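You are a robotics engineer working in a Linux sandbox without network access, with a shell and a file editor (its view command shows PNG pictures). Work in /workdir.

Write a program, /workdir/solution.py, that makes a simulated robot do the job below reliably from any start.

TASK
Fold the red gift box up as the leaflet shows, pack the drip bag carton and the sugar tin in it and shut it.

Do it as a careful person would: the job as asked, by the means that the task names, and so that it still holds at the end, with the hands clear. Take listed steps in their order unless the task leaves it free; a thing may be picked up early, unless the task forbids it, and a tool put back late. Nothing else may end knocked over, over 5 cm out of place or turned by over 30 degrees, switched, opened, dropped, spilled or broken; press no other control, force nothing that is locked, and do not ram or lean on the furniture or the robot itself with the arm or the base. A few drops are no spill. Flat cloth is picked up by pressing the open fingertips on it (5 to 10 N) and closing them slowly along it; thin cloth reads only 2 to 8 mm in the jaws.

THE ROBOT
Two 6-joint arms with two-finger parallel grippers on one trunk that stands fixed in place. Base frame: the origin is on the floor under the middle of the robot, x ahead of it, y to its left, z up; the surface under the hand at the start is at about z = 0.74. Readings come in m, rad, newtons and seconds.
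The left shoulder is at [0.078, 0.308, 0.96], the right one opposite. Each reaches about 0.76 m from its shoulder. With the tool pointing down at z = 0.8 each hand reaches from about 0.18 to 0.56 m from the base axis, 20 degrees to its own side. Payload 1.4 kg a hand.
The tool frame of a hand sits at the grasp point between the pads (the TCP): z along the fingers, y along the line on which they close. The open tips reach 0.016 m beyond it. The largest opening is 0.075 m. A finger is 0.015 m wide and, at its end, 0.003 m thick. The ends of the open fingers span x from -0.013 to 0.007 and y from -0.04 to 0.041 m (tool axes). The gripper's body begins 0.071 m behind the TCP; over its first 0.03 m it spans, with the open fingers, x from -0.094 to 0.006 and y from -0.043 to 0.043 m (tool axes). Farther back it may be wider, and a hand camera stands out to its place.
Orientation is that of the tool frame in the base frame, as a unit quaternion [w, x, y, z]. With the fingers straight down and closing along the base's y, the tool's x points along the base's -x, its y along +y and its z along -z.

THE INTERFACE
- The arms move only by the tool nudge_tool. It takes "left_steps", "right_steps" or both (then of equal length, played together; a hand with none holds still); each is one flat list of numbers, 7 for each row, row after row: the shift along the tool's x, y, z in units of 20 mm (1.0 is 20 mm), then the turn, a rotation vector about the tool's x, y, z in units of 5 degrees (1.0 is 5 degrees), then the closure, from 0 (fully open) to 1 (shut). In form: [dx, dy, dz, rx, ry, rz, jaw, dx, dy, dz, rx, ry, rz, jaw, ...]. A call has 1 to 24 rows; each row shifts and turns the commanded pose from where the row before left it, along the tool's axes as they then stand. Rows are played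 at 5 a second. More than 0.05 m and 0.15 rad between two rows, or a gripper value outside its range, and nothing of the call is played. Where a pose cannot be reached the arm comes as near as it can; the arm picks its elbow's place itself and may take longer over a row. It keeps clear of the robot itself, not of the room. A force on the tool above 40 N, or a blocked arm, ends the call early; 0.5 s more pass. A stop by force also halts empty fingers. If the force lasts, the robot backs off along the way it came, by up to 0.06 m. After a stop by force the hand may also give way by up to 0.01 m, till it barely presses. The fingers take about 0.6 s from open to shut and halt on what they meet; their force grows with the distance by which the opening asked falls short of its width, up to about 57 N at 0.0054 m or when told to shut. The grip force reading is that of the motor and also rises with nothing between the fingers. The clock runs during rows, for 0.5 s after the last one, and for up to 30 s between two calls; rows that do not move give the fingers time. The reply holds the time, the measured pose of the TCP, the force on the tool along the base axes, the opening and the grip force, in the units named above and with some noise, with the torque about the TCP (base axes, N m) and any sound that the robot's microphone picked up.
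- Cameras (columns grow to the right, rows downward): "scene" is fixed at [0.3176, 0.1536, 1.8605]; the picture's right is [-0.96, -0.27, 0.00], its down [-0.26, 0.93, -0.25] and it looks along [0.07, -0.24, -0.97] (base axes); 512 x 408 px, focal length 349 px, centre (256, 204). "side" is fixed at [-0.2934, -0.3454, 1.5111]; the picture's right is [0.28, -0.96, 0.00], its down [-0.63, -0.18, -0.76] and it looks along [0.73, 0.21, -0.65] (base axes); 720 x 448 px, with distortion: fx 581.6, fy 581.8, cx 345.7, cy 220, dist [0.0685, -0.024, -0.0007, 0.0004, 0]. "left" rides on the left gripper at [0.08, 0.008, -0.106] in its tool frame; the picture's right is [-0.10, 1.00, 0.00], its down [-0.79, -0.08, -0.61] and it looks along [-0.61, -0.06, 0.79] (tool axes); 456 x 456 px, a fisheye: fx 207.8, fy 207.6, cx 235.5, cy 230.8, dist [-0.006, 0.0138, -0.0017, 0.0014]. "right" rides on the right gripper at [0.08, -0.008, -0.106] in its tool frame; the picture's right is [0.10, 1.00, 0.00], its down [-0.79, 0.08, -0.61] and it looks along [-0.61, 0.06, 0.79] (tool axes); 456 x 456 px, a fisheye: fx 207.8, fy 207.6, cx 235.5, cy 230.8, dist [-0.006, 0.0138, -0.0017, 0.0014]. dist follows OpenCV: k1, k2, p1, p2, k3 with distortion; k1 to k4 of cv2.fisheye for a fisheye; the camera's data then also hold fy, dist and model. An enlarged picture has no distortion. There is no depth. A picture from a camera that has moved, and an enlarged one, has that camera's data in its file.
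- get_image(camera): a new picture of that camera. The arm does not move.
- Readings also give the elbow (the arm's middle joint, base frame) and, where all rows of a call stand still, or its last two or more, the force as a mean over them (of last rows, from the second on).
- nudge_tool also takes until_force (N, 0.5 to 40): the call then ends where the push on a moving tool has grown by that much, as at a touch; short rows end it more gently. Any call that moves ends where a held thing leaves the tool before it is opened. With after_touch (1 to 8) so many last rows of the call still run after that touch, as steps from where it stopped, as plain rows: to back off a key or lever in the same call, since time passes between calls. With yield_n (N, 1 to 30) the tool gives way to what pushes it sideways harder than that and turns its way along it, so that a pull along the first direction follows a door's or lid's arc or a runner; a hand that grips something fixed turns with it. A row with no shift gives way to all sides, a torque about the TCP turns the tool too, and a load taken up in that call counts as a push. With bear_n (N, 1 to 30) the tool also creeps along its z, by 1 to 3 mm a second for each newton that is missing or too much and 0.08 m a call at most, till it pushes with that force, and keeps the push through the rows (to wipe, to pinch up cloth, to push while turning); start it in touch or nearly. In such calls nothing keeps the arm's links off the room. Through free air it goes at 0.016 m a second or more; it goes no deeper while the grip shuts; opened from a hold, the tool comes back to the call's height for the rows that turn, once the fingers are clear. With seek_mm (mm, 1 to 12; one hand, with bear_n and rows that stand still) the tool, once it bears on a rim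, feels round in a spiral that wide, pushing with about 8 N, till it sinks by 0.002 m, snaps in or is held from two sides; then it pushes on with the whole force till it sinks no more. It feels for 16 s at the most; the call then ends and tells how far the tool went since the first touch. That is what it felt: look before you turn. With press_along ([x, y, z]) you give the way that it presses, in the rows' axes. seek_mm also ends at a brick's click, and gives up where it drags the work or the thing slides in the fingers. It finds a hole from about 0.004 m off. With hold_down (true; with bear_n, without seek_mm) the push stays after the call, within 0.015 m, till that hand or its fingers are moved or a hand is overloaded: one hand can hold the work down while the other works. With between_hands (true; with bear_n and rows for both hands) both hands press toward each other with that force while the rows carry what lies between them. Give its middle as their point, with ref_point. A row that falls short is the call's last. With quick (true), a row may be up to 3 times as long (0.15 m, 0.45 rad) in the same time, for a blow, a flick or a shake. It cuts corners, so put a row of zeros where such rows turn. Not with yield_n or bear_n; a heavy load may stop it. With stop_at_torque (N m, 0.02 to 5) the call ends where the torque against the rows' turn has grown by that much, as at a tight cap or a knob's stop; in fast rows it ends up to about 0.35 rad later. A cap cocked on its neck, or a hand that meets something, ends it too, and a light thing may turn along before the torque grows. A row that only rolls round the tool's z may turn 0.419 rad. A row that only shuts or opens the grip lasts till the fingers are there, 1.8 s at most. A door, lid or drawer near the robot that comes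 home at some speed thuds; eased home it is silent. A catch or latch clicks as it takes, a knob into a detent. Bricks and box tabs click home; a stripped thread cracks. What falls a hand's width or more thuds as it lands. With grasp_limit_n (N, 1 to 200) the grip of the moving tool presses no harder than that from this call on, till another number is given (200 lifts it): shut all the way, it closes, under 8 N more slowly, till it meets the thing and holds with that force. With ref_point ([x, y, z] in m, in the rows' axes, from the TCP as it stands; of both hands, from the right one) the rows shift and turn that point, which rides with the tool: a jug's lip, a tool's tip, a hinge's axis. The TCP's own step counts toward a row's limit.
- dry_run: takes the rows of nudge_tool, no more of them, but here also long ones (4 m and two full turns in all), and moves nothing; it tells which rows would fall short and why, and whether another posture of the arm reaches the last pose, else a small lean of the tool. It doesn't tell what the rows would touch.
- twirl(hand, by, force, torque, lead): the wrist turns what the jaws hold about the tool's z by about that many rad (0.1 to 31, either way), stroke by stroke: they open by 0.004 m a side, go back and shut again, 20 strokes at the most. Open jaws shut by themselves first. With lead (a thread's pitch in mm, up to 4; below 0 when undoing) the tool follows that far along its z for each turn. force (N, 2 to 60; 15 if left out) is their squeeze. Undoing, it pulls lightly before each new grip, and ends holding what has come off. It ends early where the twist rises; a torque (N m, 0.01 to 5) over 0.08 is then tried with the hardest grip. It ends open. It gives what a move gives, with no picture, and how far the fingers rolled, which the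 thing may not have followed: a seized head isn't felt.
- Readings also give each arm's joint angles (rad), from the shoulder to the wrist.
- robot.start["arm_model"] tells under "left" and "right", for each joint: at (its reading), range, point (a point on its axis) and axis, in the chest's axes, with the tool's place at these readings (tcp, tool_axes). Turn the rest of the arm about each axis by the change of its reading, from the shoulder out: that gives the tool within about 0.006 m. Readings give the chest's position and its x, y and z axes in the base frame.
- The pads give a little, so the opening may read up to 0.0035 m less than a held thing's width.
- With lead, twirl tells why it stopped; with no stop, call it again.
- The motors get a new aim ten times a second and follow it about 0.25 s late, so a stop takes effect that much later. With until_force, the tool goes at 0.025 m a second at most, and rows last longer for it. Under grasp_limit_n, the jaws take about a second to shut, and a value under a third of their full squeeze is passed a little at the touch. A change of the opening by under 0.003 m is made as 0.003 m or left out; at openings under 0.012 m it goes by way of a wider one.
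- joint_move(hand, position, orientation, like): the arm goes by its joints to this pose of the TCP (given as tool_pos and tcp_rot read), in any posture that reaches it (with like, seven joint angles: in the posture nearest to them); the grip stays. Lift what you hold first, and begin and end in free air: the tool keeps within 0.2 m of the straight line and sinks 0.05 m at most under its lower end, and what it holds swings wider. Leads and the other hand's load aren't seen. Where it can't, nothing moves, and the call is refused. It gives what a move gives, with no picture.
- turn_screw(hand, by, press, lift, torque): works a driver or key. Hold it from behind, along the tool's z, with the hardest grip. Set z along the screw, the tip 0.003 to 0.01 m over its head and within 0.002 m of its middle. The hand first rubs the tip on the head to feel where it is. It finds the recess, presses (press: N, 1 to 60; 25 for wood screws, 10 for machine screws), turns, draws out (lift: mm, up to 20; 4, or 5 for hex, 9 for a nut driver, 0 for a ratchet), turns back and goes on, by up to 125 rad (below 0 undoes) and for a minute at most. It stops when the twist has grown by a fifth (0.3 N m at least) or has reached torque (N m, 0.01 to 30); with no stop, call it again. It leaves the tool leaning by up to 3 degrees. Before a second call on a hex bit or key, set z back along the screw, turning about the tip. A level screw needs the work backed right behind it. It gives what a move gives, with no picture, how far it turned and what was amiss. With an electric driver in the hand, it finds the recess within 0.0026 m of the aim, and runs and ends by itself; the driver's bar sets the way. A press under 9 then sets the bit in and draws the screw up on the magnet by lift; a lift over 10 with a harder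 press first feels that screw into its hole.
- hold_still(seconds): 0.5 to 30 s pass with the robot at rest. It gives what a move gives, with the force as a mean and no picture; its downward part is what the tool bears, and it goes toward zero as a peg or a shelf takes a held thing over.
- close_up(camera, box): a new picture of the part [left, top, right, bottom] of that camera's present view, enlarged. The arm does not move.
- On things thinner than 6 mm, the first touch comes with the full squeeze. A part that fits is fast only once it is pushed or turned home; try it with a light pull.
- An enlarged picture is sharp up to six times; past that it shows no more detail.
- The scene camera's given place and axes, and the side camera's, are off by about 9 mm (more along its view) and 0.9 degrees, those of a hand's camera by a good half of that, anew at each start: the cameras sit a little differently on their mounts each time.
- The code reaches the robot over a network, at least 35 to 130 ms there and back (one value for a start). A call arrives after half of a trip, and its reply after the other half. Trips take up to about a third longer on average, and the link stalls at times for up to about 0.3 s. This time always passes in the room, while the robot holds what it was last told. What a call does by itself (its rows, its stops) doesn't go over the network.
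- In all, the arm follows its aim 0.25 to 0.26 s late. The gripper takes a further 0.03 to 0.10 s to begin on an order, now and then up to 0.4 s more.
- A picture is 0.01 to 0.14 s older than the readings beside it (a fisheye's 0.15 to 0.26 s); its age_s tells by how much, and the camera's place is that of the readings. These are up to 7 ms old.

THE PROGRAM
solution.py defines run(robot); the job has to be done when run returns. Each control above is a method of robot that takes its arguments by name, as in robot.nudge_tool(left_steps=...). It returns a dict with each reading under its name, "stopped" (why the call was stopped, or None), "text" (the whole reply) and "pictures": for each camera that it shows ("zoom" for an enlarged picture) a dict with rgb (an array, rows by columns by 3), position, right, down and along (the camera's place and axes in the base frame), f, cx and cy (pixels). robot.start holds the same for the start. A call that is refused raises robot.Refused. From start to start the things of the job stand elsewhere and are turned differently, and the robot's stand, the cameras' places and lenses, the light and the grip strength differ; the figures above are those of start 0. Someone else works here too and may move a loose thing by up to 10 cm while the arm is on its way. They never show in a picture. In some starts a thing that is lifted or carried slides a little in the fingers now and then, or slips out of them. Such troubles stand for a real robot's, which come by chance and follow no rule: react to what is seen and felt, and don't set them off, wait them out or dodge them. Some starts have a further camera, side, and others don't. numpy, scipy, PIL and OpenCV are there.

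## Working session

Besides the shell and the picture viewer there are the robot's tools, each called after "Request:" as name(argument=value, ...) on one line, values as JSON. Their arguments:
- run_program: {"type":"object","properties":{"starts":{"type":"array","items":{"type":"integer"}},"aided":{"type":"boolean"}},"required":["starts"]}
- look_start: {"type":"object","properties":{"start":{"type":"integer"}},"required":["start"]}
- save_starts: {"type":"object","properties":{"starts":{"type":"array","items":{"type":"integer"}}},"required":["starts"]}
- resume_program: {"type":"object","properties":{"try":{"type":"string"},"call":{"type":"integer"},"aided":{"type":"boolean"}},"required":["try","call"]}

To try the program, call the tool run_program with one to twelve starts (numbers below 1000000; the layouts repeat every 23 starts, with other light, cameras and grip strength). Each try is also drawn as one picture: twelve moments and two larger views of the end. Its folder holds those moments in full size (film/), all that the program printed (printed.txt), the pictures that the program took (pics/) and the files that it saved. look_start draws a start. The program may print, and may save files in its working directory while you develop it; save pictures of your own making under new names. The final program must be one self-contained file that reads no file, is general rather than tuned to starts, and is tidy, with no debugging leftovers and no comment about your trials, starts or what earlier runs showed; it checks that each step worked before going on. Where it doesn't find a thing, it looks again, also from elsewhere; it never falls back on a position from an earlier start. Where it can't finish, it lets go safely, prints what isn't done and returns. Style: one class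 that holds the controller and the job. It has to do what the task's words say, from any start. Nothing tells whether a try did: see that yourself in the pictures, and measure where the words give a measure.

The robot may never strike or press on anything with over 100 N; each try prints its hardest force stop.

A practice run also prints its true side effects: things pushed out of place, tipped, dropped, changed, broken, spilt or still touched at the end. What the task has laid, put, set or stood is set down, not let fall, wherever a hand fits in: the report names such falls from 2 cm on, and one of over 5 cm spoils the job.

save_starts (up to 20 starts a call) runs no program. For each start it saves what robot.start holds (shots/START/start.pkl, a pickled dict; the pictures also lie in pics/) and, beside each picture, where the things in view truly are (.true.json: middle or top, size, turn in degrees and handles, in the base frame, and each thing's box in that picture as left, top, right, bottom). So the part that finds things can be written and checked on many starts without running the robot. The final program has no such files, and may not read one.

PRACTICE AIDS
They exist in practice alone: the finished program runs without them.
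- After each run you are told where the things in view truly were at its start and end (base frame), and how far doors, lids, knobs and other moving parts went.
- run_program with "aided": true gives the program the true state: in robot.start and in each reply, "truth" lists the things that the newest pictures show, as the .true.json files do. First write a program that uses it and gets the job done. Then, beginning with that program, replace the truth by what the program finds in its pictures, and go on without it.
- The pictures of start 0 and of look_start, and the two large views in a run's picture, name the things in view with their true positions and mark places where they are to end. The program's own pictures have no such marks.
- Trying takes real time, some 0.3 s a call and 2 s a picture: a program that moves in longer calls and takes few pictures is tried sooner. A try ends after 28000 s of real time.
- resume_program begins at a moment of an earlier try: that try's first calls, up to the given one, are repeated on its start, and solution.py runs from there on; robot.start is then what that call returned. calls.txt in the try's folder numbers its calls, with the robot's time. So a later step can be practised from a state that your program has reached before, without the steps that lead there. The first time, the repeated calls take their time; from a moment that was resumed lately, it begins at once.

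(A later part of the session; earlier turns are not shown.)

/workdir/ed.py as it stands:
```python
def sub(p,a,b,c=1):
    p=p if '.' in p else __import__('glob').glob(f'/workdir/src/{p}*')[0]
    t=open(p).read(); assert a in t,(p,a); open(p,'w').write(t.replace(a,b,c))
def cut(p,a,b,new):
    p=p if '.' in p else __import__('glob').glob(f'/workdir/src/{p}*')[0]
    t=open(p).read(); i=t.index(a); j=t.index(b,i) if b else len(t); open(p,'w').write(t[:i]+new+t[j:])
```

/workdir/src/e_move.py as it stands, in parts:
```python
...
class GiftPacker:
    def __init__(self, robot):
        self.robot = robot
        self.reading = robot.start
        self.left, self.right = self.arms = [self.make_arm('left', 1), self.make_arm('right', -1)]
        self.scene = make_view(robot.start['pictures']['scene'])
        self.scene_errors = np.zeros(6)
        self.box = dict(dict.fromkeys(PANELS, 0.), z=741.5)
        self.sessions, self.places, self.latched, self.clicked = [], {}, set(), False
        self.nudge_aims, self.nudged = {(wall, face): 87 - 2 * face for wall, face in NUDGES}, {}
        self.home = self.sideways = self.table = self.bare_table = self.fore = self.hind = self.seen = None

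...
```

```bash
cd /workdir && python - <<'E'
from ed import *
sub('e_', """        self.reading = robot.start
        self.left""", """        self.reading, self.clicked = robot.start, False
        self.left""")
sub('e_', "self.sessions, self.places, self.latched, self.clicked = [], {}, set(), False", "self.sessions, self.places, self.latched = [], {}, set()")
E
cat src/a_base.py src/c_box.py src/f_look.py src/g_drag.py
```

```text
"""Folds a roll-end gift box from its flat blank, packs two things in it and shuts it.

Lengths are in mm, forces in N and angles in degrees; only joint angles are in rad.
The box frame lies in the middle of the box's floor: X to its right, Y toward the lid, Z up.
"""
import re
from types import SimpleNamespace

import cv2
import numpy as np
from scipy.optimize import least_squares
from scipy.spatial.transform import Rotation

UP = np.array([0., 0., 1.])
NONE = np.zeros(3)


# ---------------------------------------------------------------- geometry

def rot(vector):
    return cv2.Rodrigues(np.asarray(vector, float))[0]


def rotvec(matrix):
    return cv2.Rodrigues(matrix)[0].ravel()


def rx(degrees):
    return rot([np.radians(degrees), 0, 0])


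def ry(degrees):
    return rot([0, np.radians(degrees), 0])


def rz(degrees):
    return rot([0, 0, np.radians(degrees)])


def cos(degrees):
    return np.cos(np.radians(degrees))


def sin(degrees):
    return np.sin(np.radians(degrees))


def wrap(degrees, period=360):
    return (degrees + period / 2) % period - period / 2


def azimuth(vector):
    return np.degrees(np.arctan2(vector[1], vector[0]))


def norm(vector):
    return np.linalg.norm(vector, axis=-1)


def unit(vector):
    return vector / (norm(vector)[..., None] + 1e-12)


def dot(a, b):
    return (a * b).sum(-1)


def cross(a, b):
    return a[..., [1, 2, 0]] * b[..., [2, 0, 1]] - a[..., [2, 0, 1]] * b[..., [1, 2, 0]]


def from_axes(*axes):
    return Rotation.from_matrix(np.array(axes).T).as_matrix()


def tool(camera, toward=0., lean=0.):
    """Fingers down, with the hand's camera at one azimuth and the hand leaning toward another."""
    return rz(toward) @ ry(lean) @ rz(camera + 180 - toward) @ np.diag([-1., 1., -1.])


# ---------------------------------------------------------------- the box

def lay_out_blank():
    """For each panel: its parent, the point of its crease nearest the middle, and its outline."""
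    def mirrored(half):
        return half + [(-x, y) for x, y in half[::-1]]

    ear = [(90, 57.2), (136, 57.2), (140, 61.2), (140, 95), (115, 109), (90, 111)]
    wing = [(82.3, 116), (90, 117), (99, 121), (107, 127), (115, 135), (124, 147), (131.8, 160), (131.8, 193.5),
            (82.3, 211)]
    panels = {
        'floor': (None, (0, 0), mirrored([(93.2, -54), (93.2, 54)])),
        'front': ('floor', (0, -54), mirrored([(90.4, -54), (90.4, -112.6), (11, -112.6), (9, -106), (3.5, -102)])),
        'back': ('floor', (0, 54), mirrored([(90.4, 54), (90.4, 113)])),
        'lid': ('back', (0, 113), mirrored([(82.4, 113), (82.4, 217.7)])),
        'tuck': ('lid', (0, 217.7), mirrored([(77.3, 217.7), (77.3, 248), (75.7, 256.3), (71, 263.3), (64, 268),
                                              (56, 269.6)]))}
    for sign, side in ((-1, 'left'), (1, 'right')):
        for name, parent, crease, outline in (
                ('front ear', 'front', 90, [(x, -y) for x, y in ear]),
                ('back ear', 'back', 90, ear),
                ('wing', 'lid', 82.3, wing),
                ('outer', 'floor', 93.2, [(93.2, -55), (152.6, -55.2), (152.6, 55.2), (93.2, 55)]),
                ('top', f'{side} outer', 152.3, [(152.3, -51.2), (159, -51), (159, 51), (152.3, 51.2)]),
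                ('inner', f'{side} top', 159, [(159, -51), (216.2, -48.2), (216.2, 48.2), (159, 51)])):
            panels[f'{side} {name}'] = (parent, (sign * crease, 0), [(sign * x, y) for x, y in outline])
    return {name: make_panel(*panel) for name, panel in panels.items()}


def make_panel(parent, crease, outline):
    crease, outline = np.array([*crease, 0.]), np.array(outline, np.float32)
    return SimpleNamespace(parent=parent, crease=crease, out=unit(crease), outline=outline,
                           length=(outline @ unit(crease)[:2]).max() - norm(crease))


def sample_outline(outline, spacing=4):
    """Points along a polygon and the outward normal at each."""
    points, normals = [], []
    sense = np.sign(cv2.contourArea(outline, True))
    for a, b in zip(outline, np.roll(outline, -1, 0)):
        count = max(1, int(norm(b - a) / spacing))
        for i in range(count):
            points.append([*(a + (b - a) * (i + .5) / count), 0])
            normals.append(sense * unit(np.array([b[1] - a[1], a[0] - b[0], 0.])))
    return np.array(points), np.array(normals)


def carries(upper, name):
    return name is not None and (name == upper or carries(upper, PANELS[name].parent))


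def chart_blank():
    """A map of the flat blank with the number of the panel at each mm, or -1."""
    chart = np.full((600, 600), -1, np.int32)
    for i, panel in enumerate(PANELS.values()):
        cv2.fillPoly(chart, [np.round(panel.outline + 300).astype(np.int32)], i)
    return chart


def panel_at(points):
    x, y = np.moveaxis(np.clip(points[..., :2] + 300.5, 0, 599).astype(int), -1, 0)
    return CHART[y, x]


HALF = 1.5      # half the card's thickness
PANELS = lay_out_blank()
RIMS = {name: sample_outline(panel.outline) for name, panel in PANELS.items()}
OWNER = np.concatenate([[i] * len(RIMS[name][0]) for i, name in enumerate(PANELS)])
CARRIED = {upper: np.array([carries(upper, name) for name in PANELS])[OWNER] for upper in PANELS}
CHART = chart_blank()
SWINGS = dict(front=(0, 115), back=(0, 115), lid=(-60, 100), tuck=(-21, 125), ear=(-60, 125), wing=(-21, 125),
              outer=(0, 95), top=(0, 100), inner=(0, 112))
AJAR = dict(lid=66, tuck=106)       # a lid that has sprung up again with its flap inside
JOINED = np.array([[a == PANELS[b].parent or b == PANELS[a].parent for a in PANELS] + [False] for b in PANELS])
BEYOND = np.concatenate([panel_at(points + 2.5 * outward) for points, outward in RIMS.values()])
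CREASED = JOINED[OWNER, BEYOND]

# The things to pack are known by a mark on their tops: the carton's green stripe, and all of the tin's blue lid.
CARTON = SimpleNamespace(name='drip bag carton', squeeze=7, mark=(100, 18), mark_offset=18.5,
                         tint=np.array([-1, 1.3, -.3]), tint_range=(.03, .25))
TIN = SimpleNamespace(name='sugar tin', squeeze=12, mark=(91, 55), mark_offset=0,
                      tint=np.array([-.7, -.3, 1]), tint_range=(-.08, .2))
THING_OUTLINE, THING_HEIGHT = (100, 55), 18
PACKING_LEANS = range(-10, 36, 5)


def is_shut(box):
    return box['back'] + box['lid'] > 176


def frames(box):
    """For each panel, the turn and shift that take it from the flat blank to where it is."""
    placed = {'floor': (rz(box['yaw']), np.array([box['x'], box['y'], box['z']]))}
    for name, panel in list(PANELS.items())[1:]:
        R, t = placed[panel.parent]
        folded = R @ rot(cross(panel.out, UP) * np.radians(box[name]))
        placed[name] = folded, t + (R - folded) @ panel.crease
    return placed


def rims(placed):
    """Points along the edges of all panels, with the outward and the face normal at each."""
    parts = [(RIMS[name][0] @ R.T + t, RIMS[name][1] @ R.T, np.tile(R[:, 2], (len(RIMS[name][0]), 1)))
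             for name, (R, t) in placed.items()]
    return [np.concatenate(part) for part in zip(*parts)]


def motion(placed, key, points, index):
    """How these rim points move for a unit change in one figure of the box."""
    if key in ('x', 'y', 'z'):
        return np.tile(np.eye(3)['xyz'.index(key)], (len(points), 1))
    if key == 'yaw':
        return np.radians(cross(UP, points - placed['floor'][1]))
    (R, t), panel = placed[key], PANELS[key]
    return np.radians(cross(R @ cross(panel.out, UP), points - R @ panel.crease - t)) * CARRIED[key][index, None]

    # ------------------------------------------------------------ looking

    def enlarged(self, camera, view, pixel, half):
        height, width = view.image.shape[:2]
        half = min(half, height / 2 - 1)
        u, v = np.clip(pixel, half, [width - half, height - half])
        frame = [int(u - half), int(v - half), int(u + half), int(v + half)]
        return make_view(self.robot.close_up(camera=camera, box=frame)['pictures']['zoom'])

    def view_from(self, arm, p=None, radius=0):
        """A picture of a hand's camera or, with no arm, of the scene camera: all of it, or enlarged around a point."""
        if arm:
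            camera, lens, given = arm.name, arm.view, self.read_pose(arm)[1] @ arm.camera[1]
            place, turn = camera_pose(arm, self.links(arm, arm.force), arm.errors)
        else:
            camera, lens, given = 'scene', self.scene, self.scene.R
            place, turn = lens.p + self.scene_errors[:3], rot(self.scene_errors[3:]) @ given
        if p is None:
            view = make_view(self.robot.get_image(camera=camera)['pictures'][camera])
        else:
            pixel = through_lens(lens, (p - place) @ turn)
            view = self.enlarged(camera, lens, pixel, radius * lens.focus[0] / norm(p - place))
        view.p, view.R = place, turn @ given.T @ view.R
        view.spread = camera_spread(1, .3) if arm else camera_spread(.5, .02)
        return view

    def find_blank(self):
        for _ in range(3):
            score, x, y, yaw = search_blank(self.view_from(None), self.box['z'])
            if score > .5:
                self.box.update(x=x, y=y, yaw=yaw)
                view = self.view_from(None, self.at(0, 70), 260)
                self.box = fit_box(self.box, dict(x=20, y=20, yaw=10), [view])[0]
                self.seen = dict(self.box)
                return view
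            self.hover(*HOVERS[0])
        raise Trouble('the flat box was not found')

    def look(self):
        """Finds anew where the box is and how far its creases are folded, whether or not the last step has worked."""
        def fit(guess, loose):
            free = [name for name, panel in list(PANELS.items())[1:]
                    if not (is_shut(guess) if carries('lid', panel.parent) else name.split()[0] in self.latched)]
            return fit_folded(guess, views, [name for name in free if name in loose], free)

        def views_around(box):
            points = rims(frames(box))[0]
            middle = (points.min(0) + points.max(0)) / 2
            radius = max(norm(points - middle).max(), 150) + 25
            return [self.view_from(arm, middle, radius) for arm in (None, *self.arms)]

        self.wait(.5)
        loose = [name for name in PANELS if self.box[name] != self.seen[name]]
        guesses = [{**self.box, **{name: self.box[name] + share * (self.seen[name] - self.box[name]) for name in loose}}
                   for share in (0, .5, 1)]
        if is_shut(self.box):
            guesses.append({**self.box, **AJAR})
        for _ in range(3):
            views = views_around(guesses[0])
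            _, box = max((fit(guess, loose) for guess in guesses), key=lambda result: result[0])
            odd = mismatch(box, views[0])
            if odd < 5:
                break
            overview = self.view_from(None, self.at(0, 0), 450)
            guesses, loose = [scan_pose(guess, overview, 90) for guess in (box, self.box, self.seen)], PANELS
        if odd > 60 and edge_support(views[0], frames(box)).mean() < .55:
            raise Trouble('the box was not found')
        self.box, self.seen = box, dict(box)

    def calibrate(self, stations):
        """Learns how the arms and cameras are off, by looking at the flat blank from several stations."""
        for _ in range(3):
            view = self.find_blank()
            view.spread = camera_spread(15, 1.5)
            session = SimpleNamespace(box=dict(self.box), sights=[], shift=np.zeros(3))
            session.sights.append((None, view, fit_box(self.box, {}, [view], (5, 3, 2))[1]))
            self.sessions.append(session)
            middle = np.clip(self.at(0, 60), [390, -50, 0], [440, 50, 1000])
            for arm in self.arms:
                for x, y, z, camera, toward, lean in stations:
                    R = tool(camera * arm.sign, toward * arm.sign, lean)
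                    self.move(arm, way(middle + [x, y * arm.sign, z], R, WIDE, step=40))
                    self.sight_blank(arm, session)
                self.park(arm)
                self.sight_blank(arm, session)
            before = dict(self.box)
            self.find_blank()
            if sum(norm(self.at(0, y) - self.at(0, y, box=before)) for y in (0, 200)) < 6:
                return
            self.sessions.pop()
        raise Trouble('the flat box does not lie still')

    def sight_blank(self, arm, session):
        self.wait(.5)
        view = self.view_from(arm)
        view.links = self.links(arm)
        if len(arm.sightings) < 3:
            zoom = self.enlarged(arm.name, arm.view, through_lens(arm.view, -arm.camera[0] @ arm.camera[1]),
                                 .45 * arm.view.focus[0])
            ends = find_finger_ends(zoom, arm.camera, self.gap(arm))
            if ends is not None:
                arm.sightings.append((zoom, self.gap(arm), ends))
        turn = rz(session.box['yaw'] - self.box['yaw'])
        view.p, view.R = self.at(0, 0, box=session.box) + turn @ (view.p - self.at(0, 0)), turn @ view.R
        view.spread = camera_spread(15, 4)
        doubt = fit_box(session.box, {}, [view], (35, 28, 20, 14, 9, 5, 3, 2))[1]
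        if view.support > 70:
            session.sights.append((arm, view, doubt + np.diag(camera_spread(.4, .1) ** 2)))
            self.adjust()

    def adjust(self):
        """Finds the errors of both arms and of the scene camera, and the table's height, that explain all sights."""
        size = len(ERROR_SPREAD)
        spread = np.r_[ERROR_SPREAD, ERROR_SPREAD, camera_spread(12, .9), 15, [50] * 3 * len(self.sessions)]
        whiten = {id(view): np.linalg.inv(np.linalg.cholesky(doubt))
                  for session in self.sessions for _, view, doubt in session.sights}

        def unpack(scaled):
            left, right, scene, height, shifts = np.split(scaled * spread, [size, 2 * size, 2 * size + 6, 2 * size + 7])
            return {'left': left, 'right': right}, scene, 741.5 + height[0], shifts.reshape(-1, 3)

        def misfit(scaled):
            errors, scene, z, shifts = unpack(scaled)
            groups = []
            for session, (x, y, yaw) in zip(self.sessions, shifts):
                origin, back = self.at(0, 0, box=session.box), rz(-yaw)
                for arm, view, _ in session.sights:
                    p, R = (camera_pose(arm, view.links, errors[arm.name]) if arm else
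                            (self.scene.p + scene[:3], rot(scene[3:]) @ self.scene.R))
                    p = origin + back @ (p - [origin[0] + x, origin[1] + y, z])
                    groups.append(whiten[id(view)] @ np.r_[p - view.p, rotvec(back @ R @ view.R.T)])
            for arm in self.arms:
                p, R = arm.camera[0] + errors[arm.name][14:], rot(errors[arm.name][11:14]) @ arm.camera[1]
                groups += [(through_lens(zoom, (finger_ends(gap) - p) @ R) - ends).ravel()
                           for zoom, gap, ends in arm.sightings]
            return np.concatenate([group / (1 + group @ group / 16) ** .3 for group in groups] + [scaled])

        guess = np.r_[self.left.errors, self.right.errors, self.scene_errors, self.box['z'] - 741.5,
                      np.concatenate([session.shift for session in self.sessions])]
        errors, self.scene_errors, z, shifts = unpack(least_squares(misfit, guess / spread, ftol=1e-3, max_nfev=25).x)
        self.left.errors, self.right.errors = errors['left'], errors['right']
        for session, shift in zip(self.sessions, shifts):
            session.shift = shift
        self.box.update({key: session.box[key] + change for key, change in zip(('x', 'y', 'yaw'), shift)}, z=z)

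    # ------------------------------------------------------------ bringing the blank within reach

    def on_the_way(self, goal, share):
        """The blank's pose that far along toward a goal, turning about the middle of its outline."""
        yaw = self.box['yaw'] + share * wrap(goal['yaw'] - self.box['yaw'])
        x, y, _ = (1 - share) * self.at(0, 60) + share * self.at(0, 60, box=goal) - rz(yaw) @ [0, 60, 0]
        return dict(self.box, x=x, y=y, yaw=yaw)

    def on_table(self, p):
        """How far inside the table's edges these points lie."""
        return pick(self.table, (np.array(p, ndmin=3)[..., :2] - table_grid(0)[0, 0, :2]) / 4)

    def drag_turn(self, arm, p):
        toward = azimuth(arm.points[0] - p)
        return tool(toward + 30 * arm.sign, toward - 25 * arm.sign, np.interp(p[0], [300, 420], [3, 27]))

    def choose_spots(self, poses):
        """Two spots of the blank that the hands can follow farthest through these poses, and how far."""
        spots = np.array([(x, y) for x in (-190, -130, -65, 0, 65, 130, 190) for y in (-25, 25)]
                         + [(x, y) for x in (-55, 0, 55) for y in (-80, 85, 140, 190, 240)], float)
        tracks = np.array([[self.at(*spot, box=pose) for pose in poses] for spot in spots])
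        ground = np.minimum(tracks[..., 0] - 305, self.on_table(tracks) - 25)
        room = [np.minimum(560 - norm((tracks - arm.points[0])[..., :2]), ground) for arm in self.arms]
        apart = tracks[:, None] - tracks[None]
        margin = np.minimum(np.minimum(room[0][:, None], room[1][None]),
                            np.minimum(apart[..., 1] - 110, (norm(apart) - 260) / 2))
        score = np.clip(np.minimum.accumulate(margin, -1), -1, 60)
        score = (100 * (score >= 0) + score / len(poses)).sum(-1)
        i, j = np.unravel_index(score.argmax(), score.shape)
        return spots[[i, j]], (np.minimum.accumulate(margin[i, j]) >= 0).sum()

    def lies_at(self, goal, shift, turn):
        return norm(self.at(0, 0) - self.at(0, 0, box=goal)) < shift and abs(wrap(goal['yaw'] - self.box['yaw'])) < turn

    def drag_blank(self, attempt):
        """Slides the flat blank under the fingertips of both hands toward where it lies sideways."""
        poses = [self.on_the_way(self.sideways, share) for share in np.linspace(0, 1, 17)]
        spots, count = self.choose_spots(poses)
        tracks = np.array([[self.at(*spot, HALF, pose) for pose in poses[:max(count, 2)]] for spot in spots])
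        for arm, track in zip(self.arms, tracks):
            self.move(arm, *self.over(arm, track[0], self.drag_turn(arm, track[0]), 0, 90), way(track[0] + 15 * UP))
        pairs = [[way(track[0], step=6) for track in tracks], [way(force=-8 * UP, step=6)] * 2]
        for i in range(1, tracks.shape[1]):
            pairs.append([way(track[i], self.drag_turn(arm, track[i]), force=3 * unit(track[i] - track[i - 1]) - 8 * UP,
                              step=20) for arm, track in zip(self.arms, tracks)])
        self.move_both(*pairs)
        self.move_both([way(self.felt(arm), force=-4 * UP, step=6) for arm in self.arms])
        self.move_both([way(arm.p + 40 * UP, step=10) for arm in self.arms])
```

```bash
cd /workdir && cat src/h_walls.py src/i_sides.py
```

```text
    # ------------------------------------------------------------ ways to fold a panel

    def on_panel(self, name, angle, radius, aside=0.):
        """A point in a panel folded to this angle, the way from its crease to that point, and the way it folds."""
        panel = PANELS[name]
        R, t = frames({**self.box, name: angle})[name]
        return R @ (panel.crease + radius * panel.out + aside * abs(cross(panel.out, UP))) + t, R @ panel.out, R[:, 2]

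    def against(self, name, angle, radius, aside, R, force=0., step=6, face=1):
        """A waypoint at which the shut fingertips push on the outer (1) or inner (-1) face of a panel at this angle."""
        p, _, normal = self.on_panel(name, angle, radius, aside)
        return way(p - face * (HALF + abs(normal @ R[:, :2]) @ [6, 2.5]) * normal, R, 0, face * force * normal, step)

    def height(self, name):
        """How high a panel's far edge stands over the table."""
        return self.on_panel(name, self.box[name], PANELS[name].length)[0][2] - self.box['z']

    def hold_down(self, arm, p, R, force, height=90):
        self.move(arm, *self.over(arm, p, R, 0, height), way(p + 12 * UP, step=15), way(p, step=5),
                  way(force=self.along(*force), step=12))

    def lift_edge(self, arm, name, length, aside, camera, angle, push):
        """Sets a flat run of panels aslant: one finger's pad presses on its cut edge and rolls up with it."""
        out = self.on_panel(name, 0, length)[1]

        def at_edge(a, off=NONE, push=0., lift=0., step=5.):
            edge, radial, normal = self.on_panel(name, a, length, aside)
            R = tool(self.box['yaw'] + camera, azimuth(out), max(12 - a, -10))
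            finger = R[:, 1] * np.sign(R[:, 1] @ out) * 17
            return way(edge - HALF * normal - finger + off, R, 34, lift * normal - push * radial, step)

        landing = at_edge(0, 8 * out)
        self.move(arm, *self.over(arm, landing.p, landing.R, 34, 90), at_edge(0, 8 * out + 12 * UP, step=20))
        self.move(arm, landing, way(rest=2), at_edge(0, 8 * out, 0, -3), at_edge(0, NONE, 2, -2.5, 3),
                  at_edge(0, NONE, max(push, 7), -2.5))
        self.move(arm, at_edge(0, NONE, push, -1))
        give = (arm.p - self.felt(arm)) @ out
        for a in np.arange(4, angle + 1, 4):
            self.move(arm, at_edge(a, NONE, push, .5, 2.5))
            if (arm.p - self.felt(arm)) @ self.on_panel(name, a, 0)[1] > give + 5:
                break
        self.wait(10)
        self.move(arm, at_edge(a, NONE, 3, 0, 10), at_edge(a, 30 * out, step=15))

    def overfold(self, arm, name, radius, aside, turn, start, goal, force, dwell, increase=20.):
        """Pushes a panel round to well past its place, holds it there for its crease to set, and lets it back."""
        def touching(a, push=0., step=6):
            return self.against(name, a, radius, aside, turn(a), push, step)

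        self.move(arm, *[touching(*point) for point in np.linspace((start, force / 5), (goal - 25, force), 9)])
        for _ in range(12):
            normal = self.on_panel(name, goal - 10, 0)[2]
            short = np.degrees((touching(goal).p - self.felt(arm)) @ normal / radius)
            if short < 2 or force > 23:
                break
            force = np.clip(self.push(arm) @ normal + .5, force, force + increase)
            self.move(arm, touching(goal - max(0, short - 25), force, 4))
        self.wait(dwell)
        self.box[name] = .59 * goal
        self.move(arm, *[touching(goal - back, min(force, 5) * share, 8)
                         for back, share in ((10, .7), (25, .4), (40, .2), (55, 0), (70, 0), (85, 0))])

    def pinch(self, arm):
        """Shuts the fingers slowly on a panel."""
        self.move(arm, *[way(opening=opening) for opening in np.linspace(arm.opening, 0, 8)], way(rest=3))
        if not .6 < self.gap(arm) < 4.5:
            raise Setback('the fingers did not shut on one panel')

    # ------------------------------------------------------------ front and back wall, with the blank lying sideways

    def lengthwise(self, toward, lean):
        return self.hand(90 + 90 * self.hind.sign, toward, lean)

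    def slant_lid(self, attempt):
        self.hold_down(self.fore, self.at(0, 100, HALF), self.lengthwise(-90, 40), (0, 3, -24), 130)
        self.lift_edge(self.hind, 'lid', 156.6, 0, 90 + 90 * self.hind.sign, 32, 10 + attempt)
        self.box['lid'] = 7

    def raise_front(self, attempt):
        """Rocks the blank on the lid's crease so that the front wall lifts, takes that and bends it over."""
        fore, hind = self.fore, self.hind
        camera = 90 + 90 * hind.sign

        def gripped(tilt, angle, opening, back=0., step=10):
            crease = np.array([-20. * hind.sign, 54 - 108 * cos(tilt), 108 * sin(tilt)])
            p = crease + (26 + back) * np.array([0, -cos(angle), sin(angle)])
            R = rz(self.box['yaw']) @ rx(90 - angle) @ tool(camera, camera, 28)
            return way(self.at(*p), R, opening, step=step)

        if attempt:
            self.slant_lid(attempt)
        before, scoop = gripped(11.5, 28, 68, 75, 20), gripped(11.5, 28, 68)
        self.move(fore, *self.over(fore, before.p, before.R, 68, 90), before)
        self.hold_down(hind, self.at(0, 150, HALF), self.lengthwise(90, 20), (0, 0, -5))
        self.move(fore, way(scoop.p - self.along(0, 60), step=10), scoop)
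        self.park(hind)
        self.pinch(fore)
        self.move(fore, *[gripped(0, angle, 0) for angle in np.linspace(45, 125, 7)])
        self.wait(4)
        self.move(fore, *[gripped(0, angle, 0) for angle in (105, 85, 72)], way(opening=30, rest=4),
                  gripped(0, 72, 30, 60))
        self.box['front'] = 72

    def push_front_over(self, attempt):
        def turn(a):
            return self.lengthwise(-90, np.interp(a, [60, 130], [48, 25]))

        aside = -22 * self.hind.sign
        self.move(self.fore, *self.reach(self.fore, self.against('front', 40, 48, aside, turn(0)).p, turn(0)))
        self.hold_down(self.hind, self.at(aside, 36, HALF), self.lengthwise(90, 30), (0, 0, -18))
        self.overfold(self.fore, 'front', 48, aside, turn, start=50, goal=150 + 4 * attempt, force=4, dwell=8)
        self.box.update({'left front ear': -35, 'right front ear': -35})

    def draw_back_up(self, attempt):
        """Takes the tuck flap and draws the back wall upright by it. It springs back to about half of that."""
        hind, camera = self.hind, 90 + 90 * self.hind.sign

        def gripped(opening=0, pull=0., away=0., step=12, **angles):
            box = {**self.box, **angles}
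            R, t = frames(box)['tuck']
            turn = rz(box['yaw']) @ rx(max(box['back'] + box['lid'] + box['tuck'], 28) - 90) @ tool(camera, camera, 25)
            return way(R @ [0, 236, 0] + t - away * turn[:, 2], turn, opening, pull * (R[:, 1] + R[:, 2] / 2), step)

        self.hold_down(self.fore, self.at(0, -12, HALF), self.lengthwise(-90, 25), (0, 0, -22))
        back = self.box['back'] + max(0, self.box['z'] + 30 - gripped().p[2]) / 3.1
        before = gripped(60, away=70, step=20, back=back)
        self.move(hind, *self.over(hind, before.p, before.R, 60, 130), before,
                  way(gripped(back=back).p + self.along(0, 62), step=10), gripped(60, step=8, back=back))
        self.pinch(hind)
        self.move(hind, *[gripped(pull=3, back=a, lid=10, tuck=-3) for a in np.linspace(22, 92, 6)])
        self.wait(15)
        self.move(hind, *[gripped(back=a, lid=9, tuck=0) for a in (75, 60, 45)], way(opening=30, rest=4),
                  gripped(30, away=70, back=45, lid=9, tuck=0))
        self.box['back'] = 45

    def push_back_over(self, attempt):
        def turn(a):
            return self.lengthwise(90, np.interp(a, [60, 130], [63, 42]))

        self.hold_down(self.fore, self.at(0, -12, HALF), self.lengthwise(-90, 25), (0, 0, -22))
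        self.move(self.hind, way(self.at(0, 290, 90), turn(0), 0), way(self.at(0, 250, 36), step=20),
                  way(self.at(0, 130, 30), step=15))
        self.overfold(self.hind, 'back', 53, 0, turn, start=40, goal=155 + 4 * attempt, force=4, dwell=8)
        self.move(self.hind, way(self.at(0, 240, 50), step=15))
        self.box.update({'left back ear': -40, 'right back ear': -40, 'lid': -35})

    def turn_box(self, attempt):
        """Slides the box by its front wall to where it stands between the hands, its lid away from the robot."""
        arm = self.hind

        def gripped(share, opening=0, away=0., step=12):
            box = {**self.box, **{key: self.box[key] + share * wrap(self.home[key] - self.box[key], period)
                                  for key, period in (('x', 4000), ('y', 4000), ('yaw', 360))}}
            R = rz(box['yaw']) @ tool(90 + 90 * arm.sign, 90 + 90 * arm.sign, 35)
            return way(self.at(-25 * arm.sign, -55, 26, box) - away * R[:, 2], R, opening, step=step)

        above = gripped(0, 36, 70, 20)
        self.move(arm, way([300, 150 * arm.sign, self.box['z'] + 250], above.R, 36),
                  way([*gripped(0, away=130).p[:2], self.box['z'] + 240]), above, gripped(0, 36))
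        self.pinch(arm)
        self.move(arm, *map(gripped, np.linspace(0, 1, 7)[1:]))
        self.move(arm, way(opening=30, rest=4), gripped(1, 30, 80))
        self.box.update(self.home, z=self.box['z'])
        self.stand_by(arm)

    # ------------------------------------------------------------ ears and side walls

    def sided(self, arm, camera, toward, lean):
        """A turn of the right hand at the box's right side, or its mirror image for the left."""
        return self.hand(*[90 + (90 - angle) * arm.sign for angle in (camera, toward)], lean)

    def beside(self, arm, x, y, z):
        """A point of the box frame, with x toward this arm's side."""
        return self.at(-arm.sign * x, y, z)

    def expect(self, arm, **angles):
        self.box.update({f'{arm.name} {name}'.replace('_', ' '): angle for name, angle in angles.items()})

    def stand_by(self, arm, height=110):
        self.move(arm, *self.rise(arm, height), way(self.beside(arm, 200, -20, height + 10)))

    def hold_floor(self, arm, press=15, brace=0):
        p, R = self.beside(arm, 35, 8, HALF + 3), self.sided(arm, -15, -30, 37)
        self.hold_down(arm, p, R, (brace * arm.sign, 0, -press), 100)

    def ear_turn(self, arm, wall, angle=0):
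        if wall == 'front':
            return self.sided(arm, -158, 3, 32)
        return self.sided(arm, *[np.interp(angle, [0, 80], ends) for ends in ((-100, -158), (-5, -48), (63, 42))])

    def ear_is_in(self, arm, wall):
        return self.box[f'{arm.name} {wall} ear'] >= 72

    def fold_ears(self, attempt, arm):
        self.hold_floor(self.other(arm))
        for wall, sign in (('back', 1), ('front', -1)):
            if not self.ear_is_in(arm, wall):
                self.move(arm, *self.reach(arm, self.beside(arm, 115, 112 * sign, 18), self.ear_turn(arm, wall)),
                          way(self.beside(arm, 119, 65 * sign, 16), step=12))
                self.overfold(arm, f'{arm.name} {wall} ear', 36, 69 * sign, lambda a: self.ear_turn(arm, wall, a),
                              start=-5, goal=150 + 5 * attempt, force=1.5, dwell=5)

    def is_plumb(self, wall):
        """A wall that leans in is in the way of the sides' tops. One that leans out holds its ears too high."""
        return 84.5 < self.box[wall] < 90.5

    def set_walls(self, attempt):
        """Nudges the walls upright. Each kind of nudge is corrected by what came of it the last time."""
        arm = self.right
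        self.hold_floor(self.left)
        for wall in ('back', 'front'):
            now = self.box[wall]
            if wall in self.nudged:
                self.nudge_aims[wall, self.nudged.pop(wall)] += np.clip(87.5 - now, -2.5, 2.5)
            if self.is_plumb(wall):
                continue
            face = np.sign(88 - now)
            radius, aside, *turn = NUDGES[wall, face]

            def touching(angle, force=0.):
                return self.against(wall, angle, radius, aside, self.sided(arm, *turn), force, 4, face)

            clear = touching(now - 18 * face)
            self.move(arm, *self.reach(arm, clear.p, clear.R))
            self.trace(arm, touching(now - 5 * face), *[touching(self.nudge_aims[wall, face], 1.2 + 1.2 * face)] * 5)
            self.move(arm, clear, way(clear.p - 80 * clear.R[:, 2], step=20))
            self.box[wall], self.nudged[wall] = 88, face

    def across_side(self, arm, x, z, lean, opening, force=(0, 0), step=7):
        """A waypoint that puts the inner finger's tip at a place in the side wall's cross section."""
        R = rz(self.box['yaw']) @ ry(-arm.sign * lean) @ tool(-90, -90, 28)
        p = self.beside(arm, x + opening / 2 * cos(lean), -8, z - opening / 2 * sin(lean))
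        return way(p, R, opening, self.along(-arm.sign * force[0], 0, force[1]), step)

    def under_side(self, arm, *angles, inset=0):
        radii = np.interp(angles, [10, 20, 35, 50], [108, 103, 99, 97]) - inset
        return [self.across_side(arm, 96 + r * cos(a), r * sin(a), 38, max(0, a - 35), (-sin(a), cos(a)))
                for a, r in zip(angles, radii)]

    def over_side(self, arm, angle, radius, push, draw=0):
        """A waypoint that bends a side's upper part to this slope, about the top of its upright outer wall."""
        x, z = 93 + radius * cos(angle) + 2 * sin(angle), 59 + radius * sin(angle) - 2 * cos(angle)
        lean, above = np.interp(angle, [180, 220, 245], [38, 24, 8]), angle < 180
        force = (draw * cos(angle) - push * sin(angle)) * above, push * cos(angle) + draw * sin(angle)
        return self.across_side(arm, x, z, lean, max((99 - x) / cos(lean), 50 * above), force, 5)

    def curl(self, arm):
        return self.box[f'{arm.name} top'] + self.box[f'{arm.name} inner']

    def slant_side(self, attempt, arm):
        self.hold_floor(self.other(arm), 21, 3)
        self.lift_edge(arm, f'{arm.name} outer', 123, -40, -90, 28, 8.2 + min(attempt, 3))
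        self.expect(arm, top=5, inner=8)

    def fold_side(self, attempt, arm):
        if self.box[f'{arm.name} outer'] < 80 or not self.clicked:
            self.clicked = False
            self.roll_side(arm)
            self.latch_side(arm)
        self.seat_side(arm)

    def roll_side(self, arm):
        self.hold_floor(self.other(arm))
        if self.box[f'{arm.name} outer'] < 30:
            self.raise_side(arm)
        if self.curl(arm) < 60:
            self.curl_side(arm)
        else:
            self.iron_side(arm)
        self.expect(arm, outer=51, top=55, inner=63)
        self.move(arm, *[self.over_side(arm, angle, 25, 5.7) for angle in (191, 206, 220)])
        self.wait(8)
        self.move(arm, *[self.over_side(arm, *point, 4, 2) for point in ((225, 32), (235, 36), (245, 36))])

    def raise_side(self, arm):
        """Scoops a slanting side up. It springs back half way."""
        above = self.across_side(arm, 235, 20, 38, 0, step=20)
        self.move(arm, *self.over(arm, above.p, above.R, 0, 70), above)
        self.move(arm, self.across_side(arm, 235, 6, 38, 0, step=12), self.across_side(arm, 208, 6, 38, 0, step=5),
                  *self.under_side(arm, 10, 20, 35, 50, 65, 80, 92, 100, 80, 60, 45, 35))
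        self.expect(arm, outer=48)

    def curl_side(self, arm):
        """Pushes a half raised side upright and bends it over the ears."""
        start = self.under_side(arm, 30)[0]
        if norm(arm.p - start.p) > 30:
            self.move(arm, *self.reach(arm, start.p + self.along(-40 * arm.sign, 0), start.R), start)
        self.move(arm, *self.under_side(arm, 35, 50, 65, 80, 92, inset=13))
        self.move(arm, *[self.over_side(arm, angle, 25, push) for angle, push in np.linspace((105, 2), (177, 4.5), 6)])

    def iron_side(self, arm):
        """Pushes a curled side upright with one finger, and presses its ridge flat with the other's pad."""
        points = [self.across_side(arm, 96 + 48 * cos(angle) - 60 * cos(38), 48 * sin(angle) + 60 * sin(38), 38, 60)
                  for angle in (32, 45, 60, 75, 90)]
        self.move(arm, *self.reach(arm, points[0].p, points[0].R, 60), *points)
        self.move(arm, *[self.across_side(arm, 73, z, 58, 44, force, 5)
                         for z, force in ((80, (-2, 0)), (54, (-3, -2)), (52, (-6, -22)))])
        self.wait(8)

    def latch_side(self, arm):
        """Squeezes a side's tabs over their slots, and draws them in with a light grip.

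        The hand is canted a little, so that the inner finger bears on the foot of the inner wall.
        """
        self.move(self.other(arm), way(force=-4 * UP, step=10))
        for cant in (-3, -5, 0, -5):
            self.move(arm, self.across_side(arm, 66, 11, 0, 31, (0, -3), 4), way(rest=2))
            self.move(arm, *[self.across_side(arm, x, 11, lean, gap, step=4)
                             for x, lean, gap in ((74, 0, 22), (82, 0, 14), (90, cant, 0))],
                      way(rest=5), grasp_limit_n=200)
            off = dot(self.felt(arm) - arm.p, self.along(1, 0)) * self.along(1, 0)
            for grip in (13, 9) if self.gap(arm) < 11 else ():
                self.move(arm, way(force=-21 * UP, step=8, rest=4), grasp_limit_n=grip)
            self.move(arm, way(arm.p + off, step=12))
            if self.clicked:
                break
        self.move(arm, way(opening=30, rest=5))
        self.move(arm, way(arm.p + 64 * UP, step=12), grasp_limit_n=200)
        self.box.update(x=self.box['x'] + off[0], y=self.box['y'] + off[1])

    def seat_side(self, arm):
        """Presses a side's tabs home by its ridge."""
        ridge = self.beside(arm, 88, 0, 61)
        self.move(arm, *self.over(arm, ridge, self.sided(arm, -130, -60, 20), 0, 85), way(ridge + 14 * UP, rest=3))
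        self.settle(arm)
        self.move(arm, way(arm.p - 13 * UP, step=4), way(force=-23 * UP, step=6))
        missed = self.felt(arm)[2] < ridge[2] - 14
        self.move(arm, way(step=10), way(arm.p + 30 * UP, step=10))
        if missed or not self.clicked:
            raise Setback('the tabs are not home')
        self.latched.add(arm.name)
        self.expect(arm, outer=90, top=90, inner=90, front_ear=90, back_ear=90)
```

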